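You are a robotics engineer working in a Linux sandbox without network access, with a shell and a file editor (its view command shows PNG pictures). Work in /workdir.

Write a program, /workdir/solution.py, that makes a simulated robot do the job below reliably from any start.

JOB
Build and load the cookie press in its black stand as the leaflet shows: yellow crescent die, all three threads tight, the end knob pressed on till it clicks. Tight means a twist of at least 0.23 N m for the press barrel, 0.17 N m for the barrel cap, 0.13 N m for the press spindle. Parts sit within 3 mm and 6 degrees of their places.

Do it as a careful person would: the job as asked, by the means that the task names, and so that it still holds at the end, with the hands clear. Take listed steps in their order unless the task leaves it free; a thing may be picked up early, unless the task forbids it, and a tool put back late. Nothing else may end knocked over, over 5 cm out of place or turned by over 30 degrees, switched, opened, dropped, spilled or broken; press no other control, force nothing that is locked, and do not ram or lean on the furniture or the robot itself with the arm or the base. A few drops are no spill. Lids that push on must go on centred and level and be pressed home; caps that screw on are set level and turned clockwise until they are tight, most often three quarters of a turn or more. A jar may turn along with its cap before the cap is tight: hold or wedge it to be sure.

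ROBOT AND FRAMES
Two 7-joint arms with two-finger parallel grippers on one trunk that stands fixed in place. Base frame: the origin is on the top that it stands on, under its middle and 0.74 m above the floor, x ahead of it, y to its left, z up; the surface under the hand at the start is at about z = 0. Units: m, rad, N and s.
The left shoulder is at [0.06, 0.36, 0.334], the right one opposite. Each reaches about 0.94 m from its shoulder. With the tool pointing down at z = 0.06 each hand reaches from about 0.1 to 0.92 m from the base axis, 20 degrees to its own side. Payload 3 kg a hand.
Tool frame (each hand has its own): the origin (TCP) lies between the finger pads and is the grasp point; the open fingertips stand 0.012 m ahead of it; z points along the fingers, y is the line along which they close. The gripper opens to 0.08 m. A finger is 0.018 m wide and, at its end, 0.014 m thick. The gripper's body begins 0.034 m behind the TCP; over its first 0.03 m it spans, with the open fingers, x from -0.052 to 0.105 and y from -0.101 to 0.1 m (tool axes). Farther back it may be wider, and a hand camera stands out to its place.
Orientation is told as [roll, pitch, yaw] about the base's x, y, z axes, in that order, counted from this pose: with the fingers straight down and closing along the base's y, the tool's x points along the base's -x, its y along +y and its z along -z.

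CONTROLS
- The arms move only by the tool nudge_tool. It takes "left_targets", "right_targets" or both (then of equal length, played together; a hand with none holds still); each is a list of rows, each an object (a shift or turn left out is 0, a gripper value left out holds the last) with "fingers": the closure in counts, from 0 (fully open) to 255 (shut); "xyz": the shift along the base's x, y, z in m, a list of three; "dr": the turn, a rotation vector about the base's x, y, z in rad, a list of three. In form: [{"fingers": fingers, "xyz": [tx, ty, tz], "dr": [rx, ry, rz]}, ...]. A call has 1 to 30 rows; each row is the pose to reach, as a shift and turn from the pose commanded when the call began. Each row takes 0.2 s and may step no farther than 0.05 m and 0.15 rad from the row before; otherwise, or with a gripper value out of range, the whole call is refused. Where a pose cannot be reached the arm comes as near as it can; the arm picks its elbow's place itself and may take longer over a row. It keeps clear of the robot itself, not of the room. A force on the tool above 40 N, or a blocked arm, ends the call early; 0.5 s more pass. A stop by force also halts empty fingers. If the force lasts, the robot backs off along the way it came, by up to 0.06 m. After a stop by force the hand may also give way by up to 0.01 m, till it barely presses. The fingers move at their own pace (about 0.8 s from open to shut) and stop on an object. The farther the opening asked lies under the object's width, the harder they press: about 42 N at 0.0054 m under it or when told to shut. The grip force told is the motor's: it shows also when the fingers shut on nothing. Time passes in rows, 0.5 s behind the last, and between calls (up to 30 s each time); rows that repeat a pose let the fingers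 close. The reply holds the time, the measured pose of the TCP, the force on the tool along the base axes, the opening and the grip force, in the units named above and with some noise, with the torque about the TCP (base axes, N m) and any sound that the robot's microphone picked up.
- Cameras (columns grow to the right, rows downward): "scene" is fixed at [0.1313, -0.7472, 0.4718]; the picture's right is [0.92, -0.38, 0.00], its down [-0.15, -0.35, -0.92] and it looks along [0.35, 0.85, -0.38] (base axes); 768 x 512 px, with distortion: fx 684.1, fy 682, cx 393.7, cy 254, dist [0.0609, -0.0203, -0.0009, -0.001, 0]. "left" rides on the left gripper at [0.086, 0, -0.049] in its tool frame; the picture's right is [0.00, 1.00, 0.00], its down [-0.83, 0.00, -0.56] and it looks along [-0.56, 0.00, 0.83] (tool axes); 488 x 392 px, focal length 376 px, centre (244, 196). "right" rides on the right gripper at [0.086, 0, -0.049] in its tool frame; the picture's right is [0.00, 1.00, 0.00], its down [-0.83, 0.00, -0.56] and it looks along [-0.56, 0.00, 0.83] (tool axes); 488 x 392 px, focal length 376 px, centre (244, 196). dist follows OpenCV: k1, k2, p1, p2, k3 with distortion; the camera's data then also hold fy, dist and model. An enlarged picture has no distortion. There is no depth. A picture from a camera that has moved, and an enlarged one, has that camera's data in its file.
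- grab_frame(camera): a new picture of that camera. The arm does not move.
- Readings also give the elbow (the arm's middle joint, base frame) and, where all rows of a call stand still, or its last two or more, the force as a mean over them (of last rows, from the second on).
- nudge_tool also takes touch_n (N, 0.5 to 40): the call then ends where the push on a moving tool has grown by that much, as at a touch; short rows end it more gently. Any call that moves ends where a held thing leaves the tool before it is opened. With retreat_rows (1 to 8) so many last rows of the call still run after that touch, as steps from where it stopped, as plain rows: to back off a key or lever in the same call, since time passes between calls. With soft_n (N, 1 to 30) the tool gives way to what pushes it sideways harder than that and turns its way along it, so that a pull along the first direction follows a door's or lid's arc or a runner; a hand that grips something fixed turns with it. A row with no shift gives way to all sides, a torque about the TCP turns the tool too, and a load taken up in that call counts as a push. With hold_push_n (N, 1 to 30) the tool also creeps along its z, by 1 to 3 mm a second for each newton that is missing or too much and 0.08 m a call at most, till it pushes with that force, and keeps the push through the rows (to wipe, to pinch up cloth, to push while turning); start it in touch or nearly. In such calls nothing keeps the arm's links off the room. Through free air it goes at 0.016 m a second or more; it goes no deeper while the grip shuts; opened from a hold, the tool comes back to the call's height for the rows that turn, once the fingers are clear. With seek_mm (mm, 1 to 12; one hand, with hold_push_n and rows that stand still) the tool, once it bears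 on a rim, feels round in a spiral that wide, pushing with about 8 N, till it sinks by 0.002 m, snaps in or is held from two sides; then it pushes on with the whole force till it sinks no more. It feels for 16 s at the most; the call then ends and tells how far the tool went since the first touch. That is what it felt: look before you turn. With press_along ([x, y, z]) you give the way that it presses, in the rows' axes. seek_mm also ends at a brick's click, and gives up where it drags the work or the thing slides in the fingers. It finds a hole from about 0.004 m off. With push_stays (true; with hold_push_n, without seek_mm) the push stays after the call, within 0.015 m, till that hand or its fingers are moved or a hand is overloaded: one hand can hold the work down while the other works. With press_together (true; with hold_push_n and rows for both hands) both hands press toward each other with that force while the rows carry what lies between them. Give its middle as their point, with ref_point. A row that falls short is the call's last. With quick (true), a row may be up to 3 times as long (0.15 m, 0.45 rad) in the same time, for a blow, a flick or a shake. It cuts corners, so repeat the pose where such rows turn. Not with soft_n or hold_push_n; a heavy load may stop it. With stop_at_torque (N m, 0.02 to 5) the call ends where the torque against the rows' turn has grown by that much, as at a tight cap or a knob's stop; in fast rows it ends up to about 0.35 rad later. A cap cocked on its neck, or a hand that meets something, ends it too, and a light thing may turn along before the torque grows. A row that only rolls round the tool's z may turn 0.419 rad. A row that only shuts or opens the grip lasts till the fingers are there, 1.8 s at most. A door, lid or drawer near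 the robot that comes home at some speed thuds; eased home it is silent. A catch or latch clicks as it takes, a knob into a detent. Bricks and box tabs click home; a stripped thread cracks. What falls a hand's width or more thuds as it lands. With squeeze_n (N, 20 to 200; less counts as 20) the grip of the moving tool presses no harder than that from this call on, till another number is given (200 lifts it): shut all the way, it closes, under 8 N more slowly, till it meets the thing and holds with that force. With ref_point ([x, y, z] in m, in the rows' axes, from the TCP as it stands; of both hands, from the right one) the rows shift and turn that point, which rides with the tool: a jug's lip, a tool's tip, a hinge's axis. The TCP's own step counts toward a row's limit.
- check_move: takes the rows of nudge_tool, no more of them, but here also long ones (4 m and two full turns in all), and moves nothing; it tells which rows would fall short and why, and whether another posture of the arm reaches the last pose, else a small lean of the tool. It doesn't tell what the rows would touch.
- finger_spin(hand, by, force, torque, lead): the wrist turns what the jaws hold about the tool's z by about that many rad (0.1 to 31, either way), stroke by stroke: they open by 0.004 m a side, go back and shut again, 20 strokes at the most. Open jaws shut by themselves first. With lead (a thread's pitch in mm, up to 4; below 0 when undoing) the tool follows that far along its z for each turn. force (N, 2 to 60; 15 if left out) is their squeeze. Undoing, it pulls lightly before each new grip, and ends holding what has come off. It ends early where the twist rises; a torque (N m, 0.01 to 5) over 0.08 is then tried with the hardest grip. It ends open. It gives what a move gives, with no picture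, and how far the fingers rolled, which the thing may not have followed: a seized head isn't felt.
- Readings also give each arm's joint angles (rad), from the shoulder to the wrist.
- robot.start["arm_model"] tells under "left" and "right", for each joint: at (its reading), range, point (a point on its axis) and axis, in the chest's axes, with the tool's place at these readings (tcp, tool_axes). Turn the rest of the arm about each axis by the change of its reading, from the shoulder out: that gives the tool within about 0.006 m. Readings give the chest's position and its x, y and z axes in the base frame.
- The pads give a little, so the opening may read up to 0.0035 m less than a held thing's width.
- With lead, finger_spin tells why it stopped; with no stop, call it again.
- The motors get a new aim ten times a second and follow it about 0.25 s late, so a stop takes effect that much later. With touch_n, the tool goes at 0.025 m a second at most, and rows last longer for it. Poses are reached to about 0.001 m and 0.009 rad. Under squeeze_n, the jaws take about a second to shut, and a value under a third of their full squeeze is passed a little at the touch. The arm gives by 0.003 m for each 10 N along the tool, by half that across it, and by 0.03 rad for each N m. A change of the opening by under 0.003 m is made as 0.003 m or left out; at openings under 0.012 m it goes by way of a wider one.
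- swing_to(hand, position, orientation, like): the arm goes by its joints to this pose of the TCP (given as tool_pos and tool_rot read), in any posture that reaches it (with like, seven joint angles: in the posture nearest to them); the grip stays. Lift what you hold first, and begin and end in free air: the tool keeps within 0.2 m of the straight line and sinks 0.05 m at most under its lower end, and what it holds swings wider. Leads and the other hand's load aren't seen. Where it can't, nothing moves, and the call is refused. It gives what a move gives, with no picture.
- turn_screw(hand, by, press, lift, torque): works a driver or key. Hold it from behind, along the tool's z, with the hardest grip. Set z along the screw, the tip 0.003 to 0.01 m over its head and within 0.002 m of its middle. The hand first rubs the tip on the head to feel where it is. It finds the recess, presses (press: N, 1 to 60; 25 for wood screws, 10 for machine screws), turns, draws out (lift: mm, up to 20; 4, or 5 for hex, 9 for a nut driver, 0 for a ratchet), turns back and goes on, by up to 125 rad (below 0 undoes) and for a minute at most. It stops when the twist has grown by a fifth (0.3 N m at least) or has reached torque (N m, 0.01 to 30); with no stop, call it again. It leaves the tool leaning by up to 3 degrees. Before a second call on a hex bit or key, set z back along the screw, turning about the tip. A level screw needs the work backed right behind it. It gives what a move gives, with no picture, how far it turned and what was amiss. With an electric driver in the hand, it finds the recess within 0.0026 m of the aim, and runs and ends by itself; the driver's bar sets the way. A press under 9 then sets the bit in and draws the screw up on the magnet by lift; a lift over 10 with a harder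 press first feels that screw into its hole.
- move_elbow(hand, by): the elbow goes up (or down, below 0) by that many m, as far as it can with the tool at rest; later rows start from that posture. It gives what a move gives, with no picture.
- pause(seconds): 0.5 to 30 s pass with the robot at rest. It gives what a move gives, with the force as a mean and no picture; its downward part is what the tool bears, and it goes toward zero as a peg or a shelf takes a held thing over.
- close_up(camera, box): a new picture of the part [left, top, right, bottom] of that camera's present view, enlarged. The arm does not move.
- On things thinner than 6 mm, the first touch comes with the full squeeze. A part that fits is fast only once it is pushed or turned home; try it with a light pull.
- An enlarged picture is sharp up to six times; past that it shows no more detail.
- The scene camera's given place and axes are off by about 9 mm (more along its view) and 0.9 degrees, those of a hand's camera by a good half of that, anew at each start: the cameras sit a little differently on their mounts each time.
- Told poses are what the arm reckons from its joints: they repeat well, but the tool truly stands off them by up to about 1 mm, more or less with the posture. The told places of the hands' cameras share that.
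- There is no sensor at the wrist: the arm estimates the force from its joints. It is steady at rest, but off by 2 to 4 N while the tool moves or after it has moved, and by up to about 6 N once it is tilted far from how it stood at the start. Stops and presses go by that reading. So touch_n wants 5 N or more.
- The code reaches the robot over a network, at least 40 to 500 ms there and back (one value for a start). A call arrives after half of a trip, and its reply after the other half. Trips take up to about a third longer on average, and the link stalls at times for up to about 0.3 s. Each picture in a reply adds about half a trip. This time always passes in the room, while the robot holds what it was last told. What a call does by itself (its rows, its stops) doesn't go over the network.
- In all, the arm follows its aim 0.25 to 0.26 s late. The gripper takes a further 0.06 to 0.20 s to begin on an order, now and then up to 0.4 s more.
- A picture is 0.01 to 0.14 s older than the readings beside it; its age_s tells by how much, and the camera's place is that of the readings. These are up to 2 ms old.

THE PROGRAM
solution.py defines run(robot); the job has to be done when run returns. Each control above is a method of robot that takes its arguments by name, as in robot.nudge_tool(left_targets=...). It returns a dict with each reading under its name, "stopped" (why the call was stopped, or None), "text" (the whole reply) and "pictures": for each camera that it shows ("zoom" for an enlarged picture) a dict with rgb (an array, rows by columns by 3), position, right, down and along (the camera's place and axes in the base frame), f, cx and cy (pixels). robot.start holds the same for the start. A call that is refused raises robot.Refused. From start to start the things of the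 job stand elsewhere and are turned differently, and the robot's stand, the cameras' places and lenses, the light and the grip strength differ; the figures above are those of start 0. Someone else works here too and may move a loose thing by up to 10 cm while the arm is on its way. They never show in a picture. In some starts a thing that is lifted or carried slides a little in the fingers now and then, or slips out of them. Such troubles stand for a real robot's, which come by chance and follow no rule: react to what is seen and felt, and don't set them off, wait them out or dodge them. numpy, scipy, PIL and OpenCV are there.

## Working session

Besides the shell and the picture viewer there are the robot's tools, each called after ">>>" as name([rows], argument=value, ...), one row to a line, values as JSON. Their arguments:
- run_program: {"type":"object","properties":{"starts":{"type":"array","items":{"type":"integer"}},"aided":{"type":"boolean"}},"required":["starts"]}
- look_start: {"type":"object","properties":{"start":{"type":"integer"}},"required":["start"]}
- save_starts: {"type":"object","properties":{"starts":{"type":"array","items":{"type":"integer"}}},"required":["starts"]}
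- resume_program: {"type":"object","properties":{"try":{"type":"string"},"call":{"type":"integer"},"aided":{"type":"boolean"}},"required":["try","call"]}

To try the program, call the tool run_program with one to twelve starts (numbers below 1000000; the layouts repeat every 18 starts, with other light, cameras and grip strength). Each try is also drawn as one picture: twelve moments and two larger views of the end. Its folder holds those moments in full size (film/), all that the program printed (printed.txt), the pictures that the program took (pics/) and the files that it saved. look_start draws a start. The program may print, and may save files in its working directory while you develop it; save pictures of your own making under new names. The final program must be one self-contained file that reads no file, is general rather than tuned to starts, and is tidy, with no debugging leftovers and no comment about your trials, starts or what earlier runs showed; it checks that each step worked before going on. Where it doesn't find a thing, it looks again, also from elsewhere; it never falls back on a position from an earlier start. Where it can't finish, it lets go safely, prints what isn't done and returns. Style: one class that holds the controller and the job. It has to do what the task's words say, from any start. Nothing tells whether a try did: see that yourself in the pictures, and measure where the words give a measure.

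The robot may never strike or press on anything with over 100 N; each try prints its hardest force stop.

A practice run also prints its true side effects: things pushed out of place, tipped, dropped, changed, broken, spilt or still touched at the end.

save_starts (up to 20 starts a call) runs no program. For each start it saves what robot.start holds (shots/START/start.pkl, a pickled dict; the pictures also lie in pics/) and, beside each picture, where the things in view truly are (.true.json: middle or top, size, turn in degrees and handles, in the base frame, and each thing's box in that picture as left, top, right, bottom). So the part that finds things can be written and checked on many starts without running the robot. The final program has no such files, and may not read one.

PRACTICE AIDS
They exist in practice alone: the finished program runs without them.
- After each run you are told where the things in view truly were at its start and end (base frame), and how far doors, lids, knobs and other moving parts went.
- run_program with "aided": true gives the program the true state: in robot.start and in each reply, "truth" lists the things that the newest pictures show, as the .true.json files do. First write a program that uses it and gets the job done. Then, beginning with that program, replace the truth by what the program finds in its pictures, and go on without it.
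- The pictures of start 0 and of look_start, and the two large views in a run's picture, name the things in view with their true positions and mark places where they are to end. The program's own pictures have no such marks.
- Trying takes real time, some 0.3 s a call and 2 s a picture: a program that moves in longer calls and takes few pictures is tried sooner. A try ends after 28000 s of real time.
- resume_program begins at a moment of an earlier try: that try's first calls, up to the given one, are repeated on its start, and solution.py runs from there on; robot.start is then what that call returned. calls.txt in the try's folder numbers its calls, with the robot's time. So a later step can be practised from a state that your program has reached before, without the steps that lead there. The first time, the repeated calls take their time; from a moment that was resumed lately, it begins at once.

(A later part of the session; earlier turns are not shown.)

```bash
cd /workdir && cat dev/src/60_grasp.py
```

```text
    # Taking parts and putting them down

    def seats(self, name):
        """The poses of a part in the finished press, for each way round that it fits."""
        if name == 'ring':
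            yaws = np.pi / 6 + np.arange(6) * np.pi / 3
        elif name == 'handle':
            yaws = yaw_of(self.where['spindle']) - yaw_of(self.stand) + np.arange(6) * np.pi / 3
        else:
            yaws = np.arange(12) * np.pi / 6
        return np.array([self.stand @ spin(yaw) @ rise(PARTS[name]['seat']) for yaw in yaws])

    def seatings(self, name, grip, width):
        """The tool poses that bring a held part to the press, each with the free one to which it is then lowered."""
        shape, hold = PARTS[name], np.linalg.inv(grip)
        if tilt_of(hold @ DOWN) > shape['slant'] + .15:
            return []
        fingertips = placed(hold, finger_corners(width).reshape(-1, 3))[:, 2].min()
        lowest = shape.get('rest', shape['entry'] + .0015 - fingertips)
        seats = self.seats(name) @ rise(-shape['seat'])
        ends = seats @ rise(lowest) @ hold
        free = self.hand_gap(ends, hand_balls(width + PLAY), [name]) > -.0005
        return list(zip((seats @ rise(shape['entry'] + .03) @ hold)[free], ends[free]))

    def put_downs(self, name, grip, width):
        """Tool poses that set a held part down at the origin, and their costs: the more upright it ends, the less."""
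        balls, options = hand_balls(width + PLAY), []
        steady = {'spindle': 0, 'barrel': .2, 'dough': .2}.get(name, .55)  # it rights itself from so far
        for tip in np.arange(-18, 19) * np.pi / 18:
            tool = pitch(np.arctan2(grip[0, 2], -grip[2, 2]) + tip) @ DOWN
            tool = rise(-underside_of(name, tool @ grip)) @ tool
            off = np.abs(tilt_of(tool @ grip) - np.array([0, np.pi / 2, np.pi]))
            cost = np.where(off < (steady, .36, steady), (0, 20, 40) + 8 * off, TOPPLING + 30 * off[1]).min()
            if (placed(tool, balls[:, :3])[:, 2] - balls[:, 3]).min() > -.001:
                lean = tilt_of(tool @ DOWN)  # a hand that lies nearly level leaves the wrist little room
                options.append((cost + lean + 40 * max(lean - 1.1, 0), tool))
        return sorted(options, key=lambda option: option[0])

    def distrust(self, tools):
        """A cost for tool poses that are like those tried before with the same part."""
        return sum(10 * (np.abs(tools - tried).max((1, 2)) < .3) for tried in self.tried)

    def rolls(self, name):
        return name == 'barrel' and abs(self.where[name][2, 2]) < .5

    def grasps(self, name):
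        """Ways to take a part: a cost, the tool's pose, the part's width, and the tool's poses over the press.

        Without any such poses, the part has to be put down and taken anew.
        """
        shape, rests = PARTS[name], [self.where[name]]
        if shape.get('reversible') and tilt_of(rests[0]) > 1:
            rests.append(reversed_pose(name, rests[0]))
        options = []
        least = .002 if self.rolls(name) and len(self.tried) < 2 else -.004  # the map errs on the safe side
        for pose, (rank, (site, width)), depth, slant in itertools.product(
                rests, enumerate(shape['grips']), (.007, .0095), np.arange(-16, 17) * np.pi / 18):
            yaws = {0: np.arctan2(pose[2, 1], pose[2, 0]) + np.arange(24) * np.pi / 12,
                    4: (0, np.pi), 6: np.pi / 6 + np.arange(6) * np.pi / 3}[shape['solid'][0][3]]
            tools = np.array([pose @ spin(yaw) for yaw in yaws]) @ rise(site) @ pitch(slant) @ DOWN @ rise(-depth)
            tools, balls = tools[tilt_of(tools @ DOWN) < 1.2], hand_balls(width + TIGHT_PLAY)
            if not len(tools):
                continue
            if (distance(shape['solid'], pose, placed(tools[0], balls[:, :3])) - balls[:, 3]).min() < .003:
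                continue  # the hand would run into the part itself
            sweep = [hand_balls(width)] + [balls - (0, 0, back, 0) for back in (0, .012, .03, .06)]
            gaps = np.min([self.gap(placed(tools, stage[:, :3]), [name]) for stage in sweep], axis=0) - balls[:, 3]
            costs = (.3 * (np.maximum(1 - gaps / .009, 0) ** 2).sum(1) + 20000 * np.maximum(-gaps.min(1), 0)
                     + 1.5 * rank + 600 * (depth - .007) + 2 * tilt_of(tools @ DOWN) + self.distrust(tools))
            if shape.get('soft'):  # held off its middle, it would swing in the light grip
                costs += 800 * abs(site - height_of(shape) / 2) * np.sin(tilt_of(pose))
            grip = np.linalg.inv(tools[0]) @ pose
            downs = self.put_downs(name, grip, width)
            overs = [over for over, _ in self.seatings(name, grip, width)] if abs(slant) < shape['slant'] + .06 else []
            for cost, tool in zip(costs[gaps.min(1) > least], tools[gaps.min(1) > least]):
                if overs:
                    options.append((cost + 5 * abs(slant), tool, width, overs))
                if downs and downs[0][0] < TOPPLING:
                    options.append((cost + 14 + downs[0][0], tool, width, []))
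        return sorted(options, key=lambda option: option[0])

    def choices(self, name):
        """The grasps that the arms can make, best first.

        Each is a cost, a hand, its posture 6 cm short, the tool's pose, the part's width, and whether it can go in so.
        """
        options, choices, at_press = self.grasps(name), [], {}
        while options or choices:
            if options and (not choices or choices[0][0] > options[0][0] + 4):  # better ones may yet come
                batch, options = options[:100], options[100:]
                tools = np.array([option[1] for option in batch])
                for hand in SIDE:
                    joints, cost = self.postures(hand, tools @ rise(-.06))
                    there, strain = self.inverse(hand, tools, joints, ease=0)
                    strain[self.arm_gap(hand, there) < .003] = np.inf
                    cost = (cost + strain + self.inverse(hand, rise(.06) @ tools, there, ease=0)[1]) / 2
                    choices += zip(cost + [option[0] for option in batch], itertools.repeat(hand), joints, batch)
                choices = sorted((choice for choice in choices if np.isfinite(choice[0])), key=lambda choice: choice[0])
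                continue
            cost, hand, joints, (_, tool, width, overs) = choices.pop(0)
            if overs and (hand, id(overs)) not in at_press:
                at_press[hand, id(overs)] = overs, self.postures(hand, overs)[1].min()
            if not overs or at_press[hand, id(overs)][1] < 15:
                yield cost, hand, joints, tool, width, bool(overs)

    def effort(self, name):
        """The cost of the best grasp of a part."""
        return next(self.choices(name), [200])[0]

    def in_the_way(self, name):
        """A loose part that has to go before another one can be taken well, or None."""
        where, effort, found = self.where, self.effort(name), None
        away = {other: np.linalg.norm(middle_of(other, where[other]) - middle_of(name, where[name]))
                for other in where if other != name and other not in self.done}
        for other in sorted(away, key=away.get):
            if found is None and effort > 35 and away[other] < .16:
                self.where = {key: pose for key, pose in self.where.items() if key != other}
                if self.effort(name) < effort - (60 if other == 'spindle' else 25):
                    found = other
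        self.where = where
        return found

    def approach(self, name):
        """Takes a hand to 6 cm short of the best grasp within reach. Returns the hand and the grasp, or None."""
        for _, hand, joints, tool, width, direct in itertools.islice(self.choices(name), 20):
            self.park(*set(SIDE) - {hand})
            play = PLAY if self.hand_gap(tool, hand_balls(width + PLAY), [name]) > .003 else TIGHT_PLAY
            if abs(self.now[hand + '_opening'] - width - play) > .001:
                self.open_to(hand, width + play)
            if self.travel(hand, joints):
                return hand, tool, width, direct
        return None

    def last_look(self, hand, name):
        """Corrects a part's pose from just above it, and makes sure that nobody has moved it."""
        shape, pose = PARTS[name], self.where[name]
        middle = middle_of(name, pose)
        pose, found = self.fit(shape, pose, [self.picture(hand, middle, .14)], (.004, .003, .002, .0012),
                               (.002, .002, .0004, .01, .01, .02), frame(middle))
        if found.mean() < (.22 if shape.get('clear') else .35):
            raise RuntimeError(f'the {name} is no longer where it was')
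        self.where[name] = pose

    def pick(self, name, hand, tool, width):
        """Makes a grasp and lifts the part."""
        grip = np.linalg.inv(tool) @ self.where[name]
        self.tried.append(tool)
        for back in (.05, .025):
            self.settle(hand, tool @ rise(-back))
            self.last_look(hand, name)
            tool = self.where[name] @ np.linalg.inv(grip)
        self.glide(hand, tool, step=.005, touch_n=7)
        if np.linalg.norm((self.tool(hand) - tool)[:3, 3]) > .003:
            self.misses += 1
            raise RuntimeError(f'the fingers did not get round the {name}')
        if PARTS[name].get('soft'):
            self.pinch(hand, width)
        else:
            self.open_to(hand, 0, squeeze_n=40 if name == 'knob' else 30)
        tool, pose = self.tool(hand), self.where[name]
        self.held, self.width = (hand, name, centred(np.linalg.inv(tool) @ pose)), width
        if not self.holding() or not -.0045 < self.now[hand + '_opening'] - width < .003:
            self.let_go(hand, width)
            raise RuntimeError(f'the fingers missed the {name}')
        del self.where[name]
        self.tried.pop()
        self.misses = 0
        self.withdraw(hand)
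        if not self.holding() or np.linalg.norm((self.tool(hand) - tool)[:3, 3]) < .03:
            raise RuntimeError(f'the {name} did not come up with the hand')
        if self.now[hand + '_opening'] < width - .006:
            raise RuntimeError(f'the {name} has slid in the fingers')

    def pinch(self, hand, width):
        """Takes soft dough lightly.

        Jaws that come to rest on a thing short of the opening asked squeeze it hard. So they first stop
        just clear of the dough, and are then asked for less than their smallest step of 3 mm.
        """
        for _ in range(6):
            self.open_to(hand, width)
            opening = self.now[hand + '_opening']
            if abs(opening - width) < .0008:
                self.open_to(hand, opening - .0022)
                if self.squeeze(hand) > .9:
                    return
                if self.now[hand + '_opening'] < width - .0015:
                    width -= .001
            self.open_to(hand, width + PLAY)

    def squeeze(self, hand):
        return np.mean([self.call('pause', seconds=.5)[hand + '_grip_force'] for _ in range(3)])

    def holding(self):
        """Tells whether the part taken is still between the fingers."""
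        hand, name, _ = self.held
        if PARTS[name].get('soft'):
            return self.squeeze(hand) > .3
        return self.call('pause', seconds=.5)[hand + '_opening'] > .004

    def check_grip(self):
        """Looks how the held part sits in the fingers, since it may have slid down or, if it is long, swung."""
        hand, name, grip = self.held
        if not self.holding():
            raise RuntimeError(f'the {name} has slipped out')
        shape, tool = PARTS[name], self.tool(hand)
        view = self.picture(hand, middle_of(name, tool @ grip), height_of(shape) + .07)
        dent = np.diag([1, self.now[hand + '_opening'] / self.width if shape.get('soft') else 1, 1, 1])
        best = .35
        for slide, tip in itertools.product((0, .006, .012), (0, -.1, .1) if height_of(shape) > .04 else (0,)):
            pose, found = self.fit(shape, rise(-slide) @ tool @ pitch(tip) @ dent @ grip, [view],
                                   (.004, .003, .002, .0012, .0008), (.001, .001, .001, .01, .04, .01), tool)
            score = found.mean() - .14 * (bool(slide) + bool(tip))  # it takes clear signs that it has moved
            if score > best:
                best, pose = score, np.linalg.inv(tool @ dent) @ pose
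                self.held = hand, name, centred(frame(pose[:3, 3], turn_between(np.eye(4), pose)))

    def let_go(self, hand, width):
        """Opens the fingers a little and backs away."""
        self.open_to(hand, max(width, self.now[hand + '_opening']) + PLAY)
        self.held = None
        self.withdraw(hand)

    def free_spots(self):
        """A few spots to put a part on, handy and with room round them, and their costs."""
        spots = np.array(self.spots)
        around = [(.06 * np.cos(yaw), .06 * np.sin(yaw), .02) for yaw in np.arange(8) * np.pi / 4]
        taken = np.any([self.gap(spots + (0, 0, height)) < height - .003 for height in (.02, .05)], axis=0)
        away = np.hypot(*(spots - self.stand[:3, 3])[:, :2].T)
        cost = (10 * away + 4 * np.abs(spots[:, 0] - .3) + 100 * (taken | (away < .13) | (spots[:, 0] < .14))
                - 200 * np.minimum(self.gap(spots[:, None] + around).min(1), .02))
        chosen = []
        for index in np.argsort(cost):
            if len(chosen) < 6 and all(np.linalg.norm(spots[index] - spots[other]) > .05 for other in chosen):
                chosen.append(index)
        return spots[chosen], cost[chosen]

    def put_down(self):
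        """Sets the held part on a free spot, as nearly upright as the hand can."""
        hand, name, grip = self.held
        spots, costs = (np.repeat(column, 12, 0) for column in self.free_spots())
        balls = hand_balls(self.width + PLAY)
        for _, tool in self.put_downs(name, grip, self.width)[:8]:
            under = frame(-middle_of(name, tool @ grip) * (1, 1, 0)) @ tool
            goals = np.array([frame(spot) @ spin(turn * np.pi / 6) @ under for turn, spot in enumerate(spots)])
            blocked = np.minimum(self.hand_gap(goals, balls) + .002, self.hand_gap(goals @ rise(-.05), balls) - .01) < 0
            extra = costs + self.distrust(goals) + np.where(blocked, np.inf, self.postures(hand, goals)[1])
            if abs((tool @ grip)[2, 2]) < .5:  # the next grasp will lean over its top, which has to point a handy way
                extra += 30 * np.abs((goals @ grip @ rise(.2))[:, 0, 3] - .32)
            choice = self.reach(rise(.04) @ goals, extra, [hand])
            if choice:
                break
        else:
            raise RuntimeError(f'there is no room to put the {name} down')
        self.check_grip()
        goal, level, grip = goals[choice[1]], spots[choice[1], 2], self.held[2]
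        goal = rise(level - underside_of(name, goal @ grip)) @ goal
        self.tried.append(goal)
        if not self.glide(hand, rise(.014) @ goal, step=.003, touch_n=10):  # if it has slid, it gets there early
            self.glide(hand, rise(-.001 if PARTS[name].get('soft') else -.006) @ goal, step=.002, touch_n=5)
        pose = self.tool(hand) @ grip
        self.where[name] = rise(level - underside_of(name, pose)) @ pose
        self.let_go(hand, self.width)

    def pushes(self, name):
        """Ways to push a part along with the shut fingers: the tool's poses before and after, and a cost."""
        pose, balls = self.where[name], hand_balls(0)
        middle, body = middle_of(name, pose) * (1, 1, 0), placed(pose, corners_of(PARTS[name]['solid'], .003))
        upper = body[body[:, 2] > max(body[:, 2].min(), BOARD) + .002]
        tools = np.array([spin(turn) @ pitch(lean) @ rise(.012) @ DOWN
                          for turn in np.arange(4) * np.pi / 2 for lean in np.linspace(-1, 1, 17)])
        options = []
        for yaw, dip in itertools.product(np.arange(16) * np.pi / 8, (.005, .009)):
            way, (ahead, aside, height) = spin(yaw)[:3, 0], ((body - middle) @ spin(yaw)[:3, :3]).T
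            gaps = self.gap(upper + np.linspace(0, .035, 5)[:, None, None] * way, [name])
            if gaps.min(initial=0) < gaps[0].min(initial=0) - .001:
                continue
            lane = np.abs(aside) < .01
            path = np.array([frame(middle, (0, 0, yaw)) @ frame((along, 0, height[lane].max() - dip)) @ tools
                             for along in ahead[lane].min() + np.array([-.022, -.002, .018])])
            free = np.minimum(self.hand_gap(path, balls, [name]).min(0), self.hand_gap(path[0], balls)) > .001
            cost = (-1000 * np.minimum(gaps[-1] - upper[:, 2], 0).sum() / len(body) - 300 * dip
                    - 200 * min(np.linalg.norm(middle + .03 * way - self.stand[:3, 3]), .15)
                    - 60 * (name == 'handle') * abs(way @ pose[:3, 2]))  # one that stands on edge is to fall flat
            costs = cost + 8 * tilt_of(tools @ DOWN) + self.distrust(path[0])
            options += zip(path[0, free], path[-1, free], costs[free])
        return sorted(options, key=lambda option: option[2])

    def shove(self, name):
        """Pushes a part that the fingers cannot get round to where it has more room."""
        options, self.misses = self.pushes(name)[:200], 0
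        for hand in SIDE:
            self.open_to(hand, 0)
        choice = options and self.reach([start @ rise(-.05) for start, _, _ in options],
                                        [cost for _, _, cost in options])
        if not choice:
            raise RuntimeError(f'the {name} cannot be reached')
        hand, (start, end, _) = choice[0], options[choice[1]]
        self.tried.append(start)
        if not self.glide(hand, start, step=.005, touch_n=7):
            self.glide(hand, end, step=.003, touch_n=7)
        self.withdraw(hand)
        del self.where[name]  # it may have rolled on or moved its neighbours, so the table is to be mapped anew

    def roll(self, name):
        """Rolls the lying barrel under the fingertips to the side where it has more room."""
        pose, self.misses, (_, length, radius, _) = self.where[name], 0, PARTS[name]['solid'][0]
        axis = placed(rise(.01) @ pose, np.linspace((0, 0, 0), (0, 0, length), 10))
        heading = np.arctan2(pose[1, 2], pose[0, 2])
        way = max((frame(middle_of(name, pose), (0, 0, heading + turn)) for turn in (0, np.pi)),
                  key=lambda way: self.gap(axis + .025 * way[:3, 1], [name]).min())
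        leans, turns = np.reshape(np.meshgrid(np.linspace(-.6, .6, 7), np.arange(4) * np.pi / 2), (2, -1))
        starts = np.array([way @ frame((0, -.008, radius - .003), (0, lean, 0)) @ spin(turn) @ rise(.012) @ DOWN
                           for lean, turn in zip(leans, turns)])
        self.tried.append(starts[0])
        for hand in SIDE:
            self.open_to(hand, 0)
        cramped = np.maximum(.005 - self.hand_gap(starts, hand_balls(0), [name]), 0)
        choice = self.reach(rise(.04) @ starts, 4 * np.abs(leans) + 1000 * cramped)
        if not choice:
            raise RuntimeError(f'the {name} cannot be reached')
        hand, index = choice
        self.glide(hand, starts[index], step=.002, touch_n=5)
        self.glide(hand, frame(.04 * way[:3, 1]) @ self.tool(hand), step=.003, hold_push_n=5, press_along=[0, 0, -1])
        self.withdraw(hand)
        del self.where[name]
```

```bash
cd /workdir && cat dev/src/70_job.py dev/src/05_const.py
```

```text
    # The job

    def insert(self):
        """Lowers the held part into the press by touch. Tells whether the hand could get there."""
        hand, name, grip = self.held
        shape = PARTS[name]
        overs = [over for over, _ in self.seatings(name, grip, self.width)]
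        choice = overs and self.reach(overs, hands=[hand])
        if not choice:
            return False
        self.settle(hand, rise(-.018) @ overs[choice[1]])
        self.check_grip()
        ends = [end for _, end in self.seatings(name, self.held[2], self.width)]
        if not ends:
            return False
        end = min(ends, key=lambda end: np.linalg.norm(turn_between(self.tool(hand), end)))
        height = (end @ self.held[2])[2, 3]
        self.settle(hand, rise(shape['entry'] + .006 - height) @ end)
        if not self.glide(hand, rise(-.008 * ('rest' in shape)) @ end, step=.002, touch_n=6) and 'rest' in shape:
            raise RuntimeError(f'the {name} came to rest on nothing')
        if self.short_of(hand, end) > .002 and not shape.get('soft'):
            self.press(hand, 10, seek_mm=4)
        if self.short_of(hand, end) > .003 and name in ('ring', 'handle'):  # their hexagons have to match
            self.feel_in(hand, end, [spin(.13 * step) for step in (1, -1, 2, -2, 3, -3, 4)])
        if self.short_of(hand, end) > .003 and name == 'knob':  # the fingers centre it only one way
            across = np.cross(end[:3, 1], (0, 0, 1))
            self.feel_in(hand, end, [frame(.0016 * step * across) for step in (1, -1, 2, -2)])
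        screws = 'twist' in shape and tilt_of(end @ DOWN) < .1
        if screws and .003 < self.short_of(hand, end) < .025:  # its thread may have caught, so it must not be lifted
            self.settle(hand, rise(self.short_of(hand, end)) @ end)
        elif not self.holding() or self.short_of(hand, end) > .003:
            raise RuntimeError(f'the {name} did not go in')
        self.where[name] = min(self.seats(name), key=lambda seat: np.linalg.norm(
            turn_between(seat, self.tool(hand) @ self.held[2])))
        if name == 'knob':
            self.fastened = 'snap' in self.press(hand, 28)['text']
        elif screws:
            self.screw(hand, name)
        self.let_go(hand, self.width)
        return True

    def short_of(self, hand, goal):
        return self.tool(hand)[2, 3] - goal[2, 3]

    def press(self, hand, force, **options):
        """Pushes straight down."""
        return self.call('nudge_tool', **{hand + '_targets': [{}] * 10}, hold_push_n=force,
                         press_along=[0, 0, -1], **options)

    def feel_in(self, hand, end, changes):
        """Lifts the held part, moves it a little about the press's axis and lowers it again, until it drops in."""
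        above, axis = rise(self.short_of(hand, end) + .002), frame(self.stand[:3, 3])
        for change in changes:
            moved = axis @ change @ np.linalg.inv(axis) @ end
            self.settle(hand, above @ moved)
            self.glide(hand, rise(-.004) @ moved, step=.002, touch_n=6)
            if self.short_of(hand, end) < .003:
                return

    def screw(self, hand, name):
        """Turns the part between the fingers until it is tight."""
        self.held = None
        for _ in range(4):
            text = self.call('finger_spin', hand=hand, by=31, force=25, torque=PARTS[name]['twist'], lead=2)['text']
            self.fastened = 'rose to the torque' in text
            if 'hold nothing' in text:
                del self.where[name]
            if self.fastened or name not in self.where:
                return

    def fasten(self, name):
        """Comes down on a part that sits loose in the press, and screws or presses it home."""
        shape, pose, (site, width) = PARTS[name], self.where[name], PARTS[name]['grips'][0]
        top = placed(pose, corners_of(shape['solid']))[:, 2].max()
        height = pose[2, 3] + site + .007 if 'twist' in shape else top + .012
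        goals = np.array([self.stand @ spin(yaw) @ rise(height) @ DOWN for yaw in np.arange(12) * np.pi / 6])
        choice = self.reach(rise(.06) @ goals)
        if not choice:
            raise RuntimeError('the press cannot be reached')
        hand, goal = choice[0], goals[choice[1]]
        if 'twist' in shape:
            self.open_to(hand, width + 2 * PLAY)
            self.settle(hand, rise(.04) @ goal)
            if not self.glide(hand, goal, step=.004, touch_n=7):
                self.screw(hand, name)
            self.let_go(hand, width)
        else:
            self.open_to(hand, 0)
            self.settle(hand, rise(.006) @ goal)
            self.glide(hand, rise(-.004) @ goal, step=.002, touch_n=6)
            self.press(hand, 30 if name == 'knob' else 8)
            self.fastened = True
            self.withdraw(hand)

    def recover(self):
        """After a mishap: takes the hands out from among the things, and puts down what is still held."""
        if self.held and not self.holding():
            self.held = None
        for hand in SIDE:
            if self.hand_gap(self.tool(hand), self.balls(hand)) < .03:
                self.withdraw(hand)
        if self.held:
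            self.put_down()

    def clear_away(self):
        """Sets down whatever is still held, and takes both arms aside."""
        with contextlib.suppress(RuntimeError, self.robot.Refused):
            self.recover()
        if self.held:  # there is no way to a free spot, so it goes down where it is
            hand, name, grip = self.held
            self.glide(hand, rise(-underside_of(name, self.tool(hand) @ grip)) @ self.tool(hand), touch_n=6)
            self.let_go(hand, self.width)
        for hand in SIDE:
            with contextlib.suppress(RuntimeError):
                self.park(hand)

    def carry(self, name, to_press):
        """Takes a part to the press, or else to a free spot. One that is hemmed in is pushed out first."""
        loose = not self.on_press(name) and (name != 'spindle' or tilt_of(self.where[name]) > .5)
        top = placed(self.where[name], corners_of(PARTS[name]['solid']))[:, 2].max()
        inside = self.on_press(name) and 'rest' not in PARTS[name] and top < PARTS[name]['entry']
        grasp = not (inside or loose and self.misses > 1) and self.approach(name)
        if grasp:
            *grasp, direct = grasp
            self.pick(name, *grasp)
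            if not (to_press and direct and self.insert()):
                self.put_down()
        elif name in ('die', 'piston') and self.on_press(name):  # it has stuck on its way down
            self.fasten(name)
        elif not loose:
            raise RuntimeError(f'the {name} cannot be taken')
        elif self.rolls(name):
            self.roll(name)
        else:
            self.shove(name)

    def advance(self, name):
        """Takes the next step with a part whose pose is known. Tells whether it is home instead."""
        shape, pose = PARTS[name], self.where[name]
        needs_fastening = 'twist' in shape or name == 'knob'
        aside = np.hypot(*(middle_of(name, pose) - self.stand[:3, 3])[:2])
        above = pose[2, 3] - shape['seat']
        play, lean = (.003, .12) if 'rest' in shape else (.005, .2)
        if aside < play and abs(above) < .003 and tilt_of(pose) < lean and (self.fastened or not needs_fastening):
            return True
        in_line = aside < .008 and tilt_of(pose) < .15
        if needs_fastening and in_line and -.003 < above < shape['rest'] - shape['seat'] + .003:
            self.fasten(name)
            return False
        self.fastened = False
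        other = self.in_the_way(name)
        if other is None:
            self.carry(name, to_press=True)
        elif self.find(other):
            self.carry(other, to_press=False)
        return False

    def mount_part(self, name):
        """Looks at a part and takes the next step with it, over and over, until it is home."""
        for step in range(20):
            try:
                self.recover()
                if not self.find(name):
                    raise LookupError(f'the {name} was not found')
                if name == 'knob' and step and not self.on_press(name):  # the loose handle may have come off meanwhile
                    self.done.remove('handle')
                    self.mount_part('handle')
                if name in self.where and self.advance(name):
                    self.done.append(name)
                    return
            except (RuntimeError, self.robot.Refused) as trouble:
                print(f'Trying again: {trouble}')
        raise LookupError(f'the {name} could not be fitted')

    def run(self):
        try:
            self.set_up()
            for name in PARTS:
                self.fastened, self.tried, self.refused, self.misses = False, [], [], 0
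                self.mount_part(name)
            print('The press is built and loaded.')
        except Exception as trouble:  # whatever went wrong, the hands still have to let go and be cleared away
            print(f'Not done: {", ".join(name for name in PARTS if name not in self.done)} ({trouble})')
        self.clear_away()


def run(robot):
    CookiePress(robot).run()

# A part's frame lies in the middle of its underside, with z up as it sits in the press.
# solid, holes: its prisms, each (bottom, top, half width, sides); 0 sides mean round, a box has two half widths.
# tilts: the ways in which it may rest. grips: where on its axis to take it, and its width there; best first.
# slant: how far off its axis the fingers may point when it goes into the press.
# entry, rest, seat: its height as it meets the press, when it has gone in, and when it is home.
# A part without a rest goes in farther than the fingers can follow, and is let go over the rim.
# sunk: lower down in the press, none of it shows clearly.
# twist: the torque to which it is tightened.
# share: how much of its edges has to be found in close views, if that is more or less than usual.
PARTS = {
    'ring': dict(solid=[(.0007, .0198, .0277, 6)], holes=[(.0007, .0033, .0168, 0), (.0033, .0198, .0243, 0)],
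                 colour='red', tilts=(0, .35, 1.57, 2.8, 3.14), grips=[(.014, .0555), (.01, .0555)],
                 slant=.3, entry=.012, rest=.006, seat=.006),
    'die': dict(solid=[(0, .004, .022, 0)], holes=[], reversible=True,
                colour='yellow', tilts=(0, .35), grips=[(.0025, .044)],
                slant=.3, entry=.026, seat=.009),
    'barrel': dict(solid=[(0, .094, .023, 0), (.017, .0267, .0262, 0)], holes=[(0, .094, .0215, 0)], clear=True,
                   colour='glass', tilts=(0, .33, 1.63, 2.81, 3.14),
                   grips=[(.073, .046), (.06, .046), (.047, .046), (.086, .046), (.022, .0524), (.006, .046)],
                   slant=0, entry=.026, rest=.0195, seat=.013, sunk=.028, twist=.55, share=.28),
    'dough': dict(solid=[(.001, .051, .017, 0)], holes=[], reversible=True, soft=True,
                  colour='yellow', tilts=(0, .3, 1.57), grips=[(.037, .0343), (.028, .0343)],
                  slant=.3, entry=.108, seat=.013, sunk=.058),
    'piston': dict(solid=[(.001, .011, .019, 0), (.011, .039, .0075, 0)], holes=[],
                   colour='pale', tilts=(0, .35, 1.95), grips=[(.032, .0145)],
                   slant=.3, entry=.108, seat=.065, sunk=.058, share=.53),
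    'cap': dict(solid=[(.0005, .0155, .028, 0), (.0155, .03, .011, 0)],
                holes=[(.0005, .012, .0235, 0), (.012, .03, .0063, 0)],
                colour='red', tilts=(0, .35, 1.57, 2.5, 3.14), grips=[(.011, .056), (.007, .056)],
                slant=0, entry=.107, rest=.103, seat=.096, twist=.42),
    'spindle': dict(solid=[(0, .073, .005, 0), (.073, .085, .0112, 0), (.085, .099, .006, 6), (.099, .108, .004, 0)],
                    holes=[], colour='steel', tilts=(0, 1.5), grips=[(.078, .0225)],
                    slant=1.6, entry=.126, rest=.114, seat=.105, twist=.3, share=.41),
    'handle': dict(solid=[(.0005, .014, (.0445, .006), 4), (.0005, .014, .0142, 0)],
                   holes=[(.0005, .014, .0063, 6)], reversible=True,
                   colour='black', tilts=(0, .45, 1.57), grips=[(.007, .028), (.0115, .028)],
                   slant=.3, entry=.215, rest=.191, seat=.191),
    'knob': dict(solid=[(0, .0131, .0099, 0), (.011, .0165, .0076, 0)], holes=[(0, .002, .0043, 0)], domed=True,
                 colour='red', tilts=(0, .5, 1.57, 3.14), grips=[(.009, .02), (.011, .02), (.005, .02)],
                 slant=1.4, entry=.215, rest=.2065, seat=.2055, share=.55),
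}
COLOURS = ['red', 'yellow', 'black', 'pale', 'steel', 'glass']
TRUNK = [(0, 1.2, .05, 0), (0, .1, (.07, .09), 4)]
ARM_BASE = [(0, .149, .097, 0), (0, .4, .068, 0)]
# The radii of the balls that cover an arm: shoulder, upper arm, forearm, wrist and hand.
ARM_RADII = np.array([.077, .077, .077, .075, .11, .1, .09, .08, .055, .062, .062, .065, .11])
STAND = [(0, .0075, (.042, .042), 4), (0, .012, .035, 0)]
HOLDER = [(0, .03, .013, 0)]  # the wooden one that the spindle stands in
BOARD = .008  # its thickness
LEAFLET = [(0, .31, (.09, .218), 4)]  # a leaning block that takes in a leaflet and its prop
LEAFLET_LEAN = .524
CELL, LEVEL = .002, .004  # the table's map: the width of its cells and the step between its levels
GRID_CORNER, GRID = np.array([-.06, -.7, 0]), (390, 800)
TOPS = np.r_[BOARD:.05:.004, .05:.2:.012]  # the heights that the map tells apart for clutter
SURVEY = {  # where the cameras go to see the table: x, y, z and their lean
    'right': [(.36, -.4, .58, 0), (.24, -.32, .52, 0), (.18, -.24, .5, .5),
              (.36, -.16, .58, 0), (.24, -.08, .52, 0), (.28, 0, .6, .45)],
    'left': [(.36, .56, .58, 0), (.28, .48, .6, .45), (.24, .4, .52, 0),
             (.36, .32, .58, 0), (.18, .24, .5, .5), (.24, .16, .52, 0)],
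}
PARKED = np.array([.1, -.3, -1, 2, -.3, 1.2, -.8])  # an arm's joints when it is out of the way
TOPPLING = 100  # the cost of a last resort: to put a part down so that it tips over
PLAY, TIGHT_PLAY = .014, .0075  # how much wider than a part the fingers open, as a rule and where room is short
```

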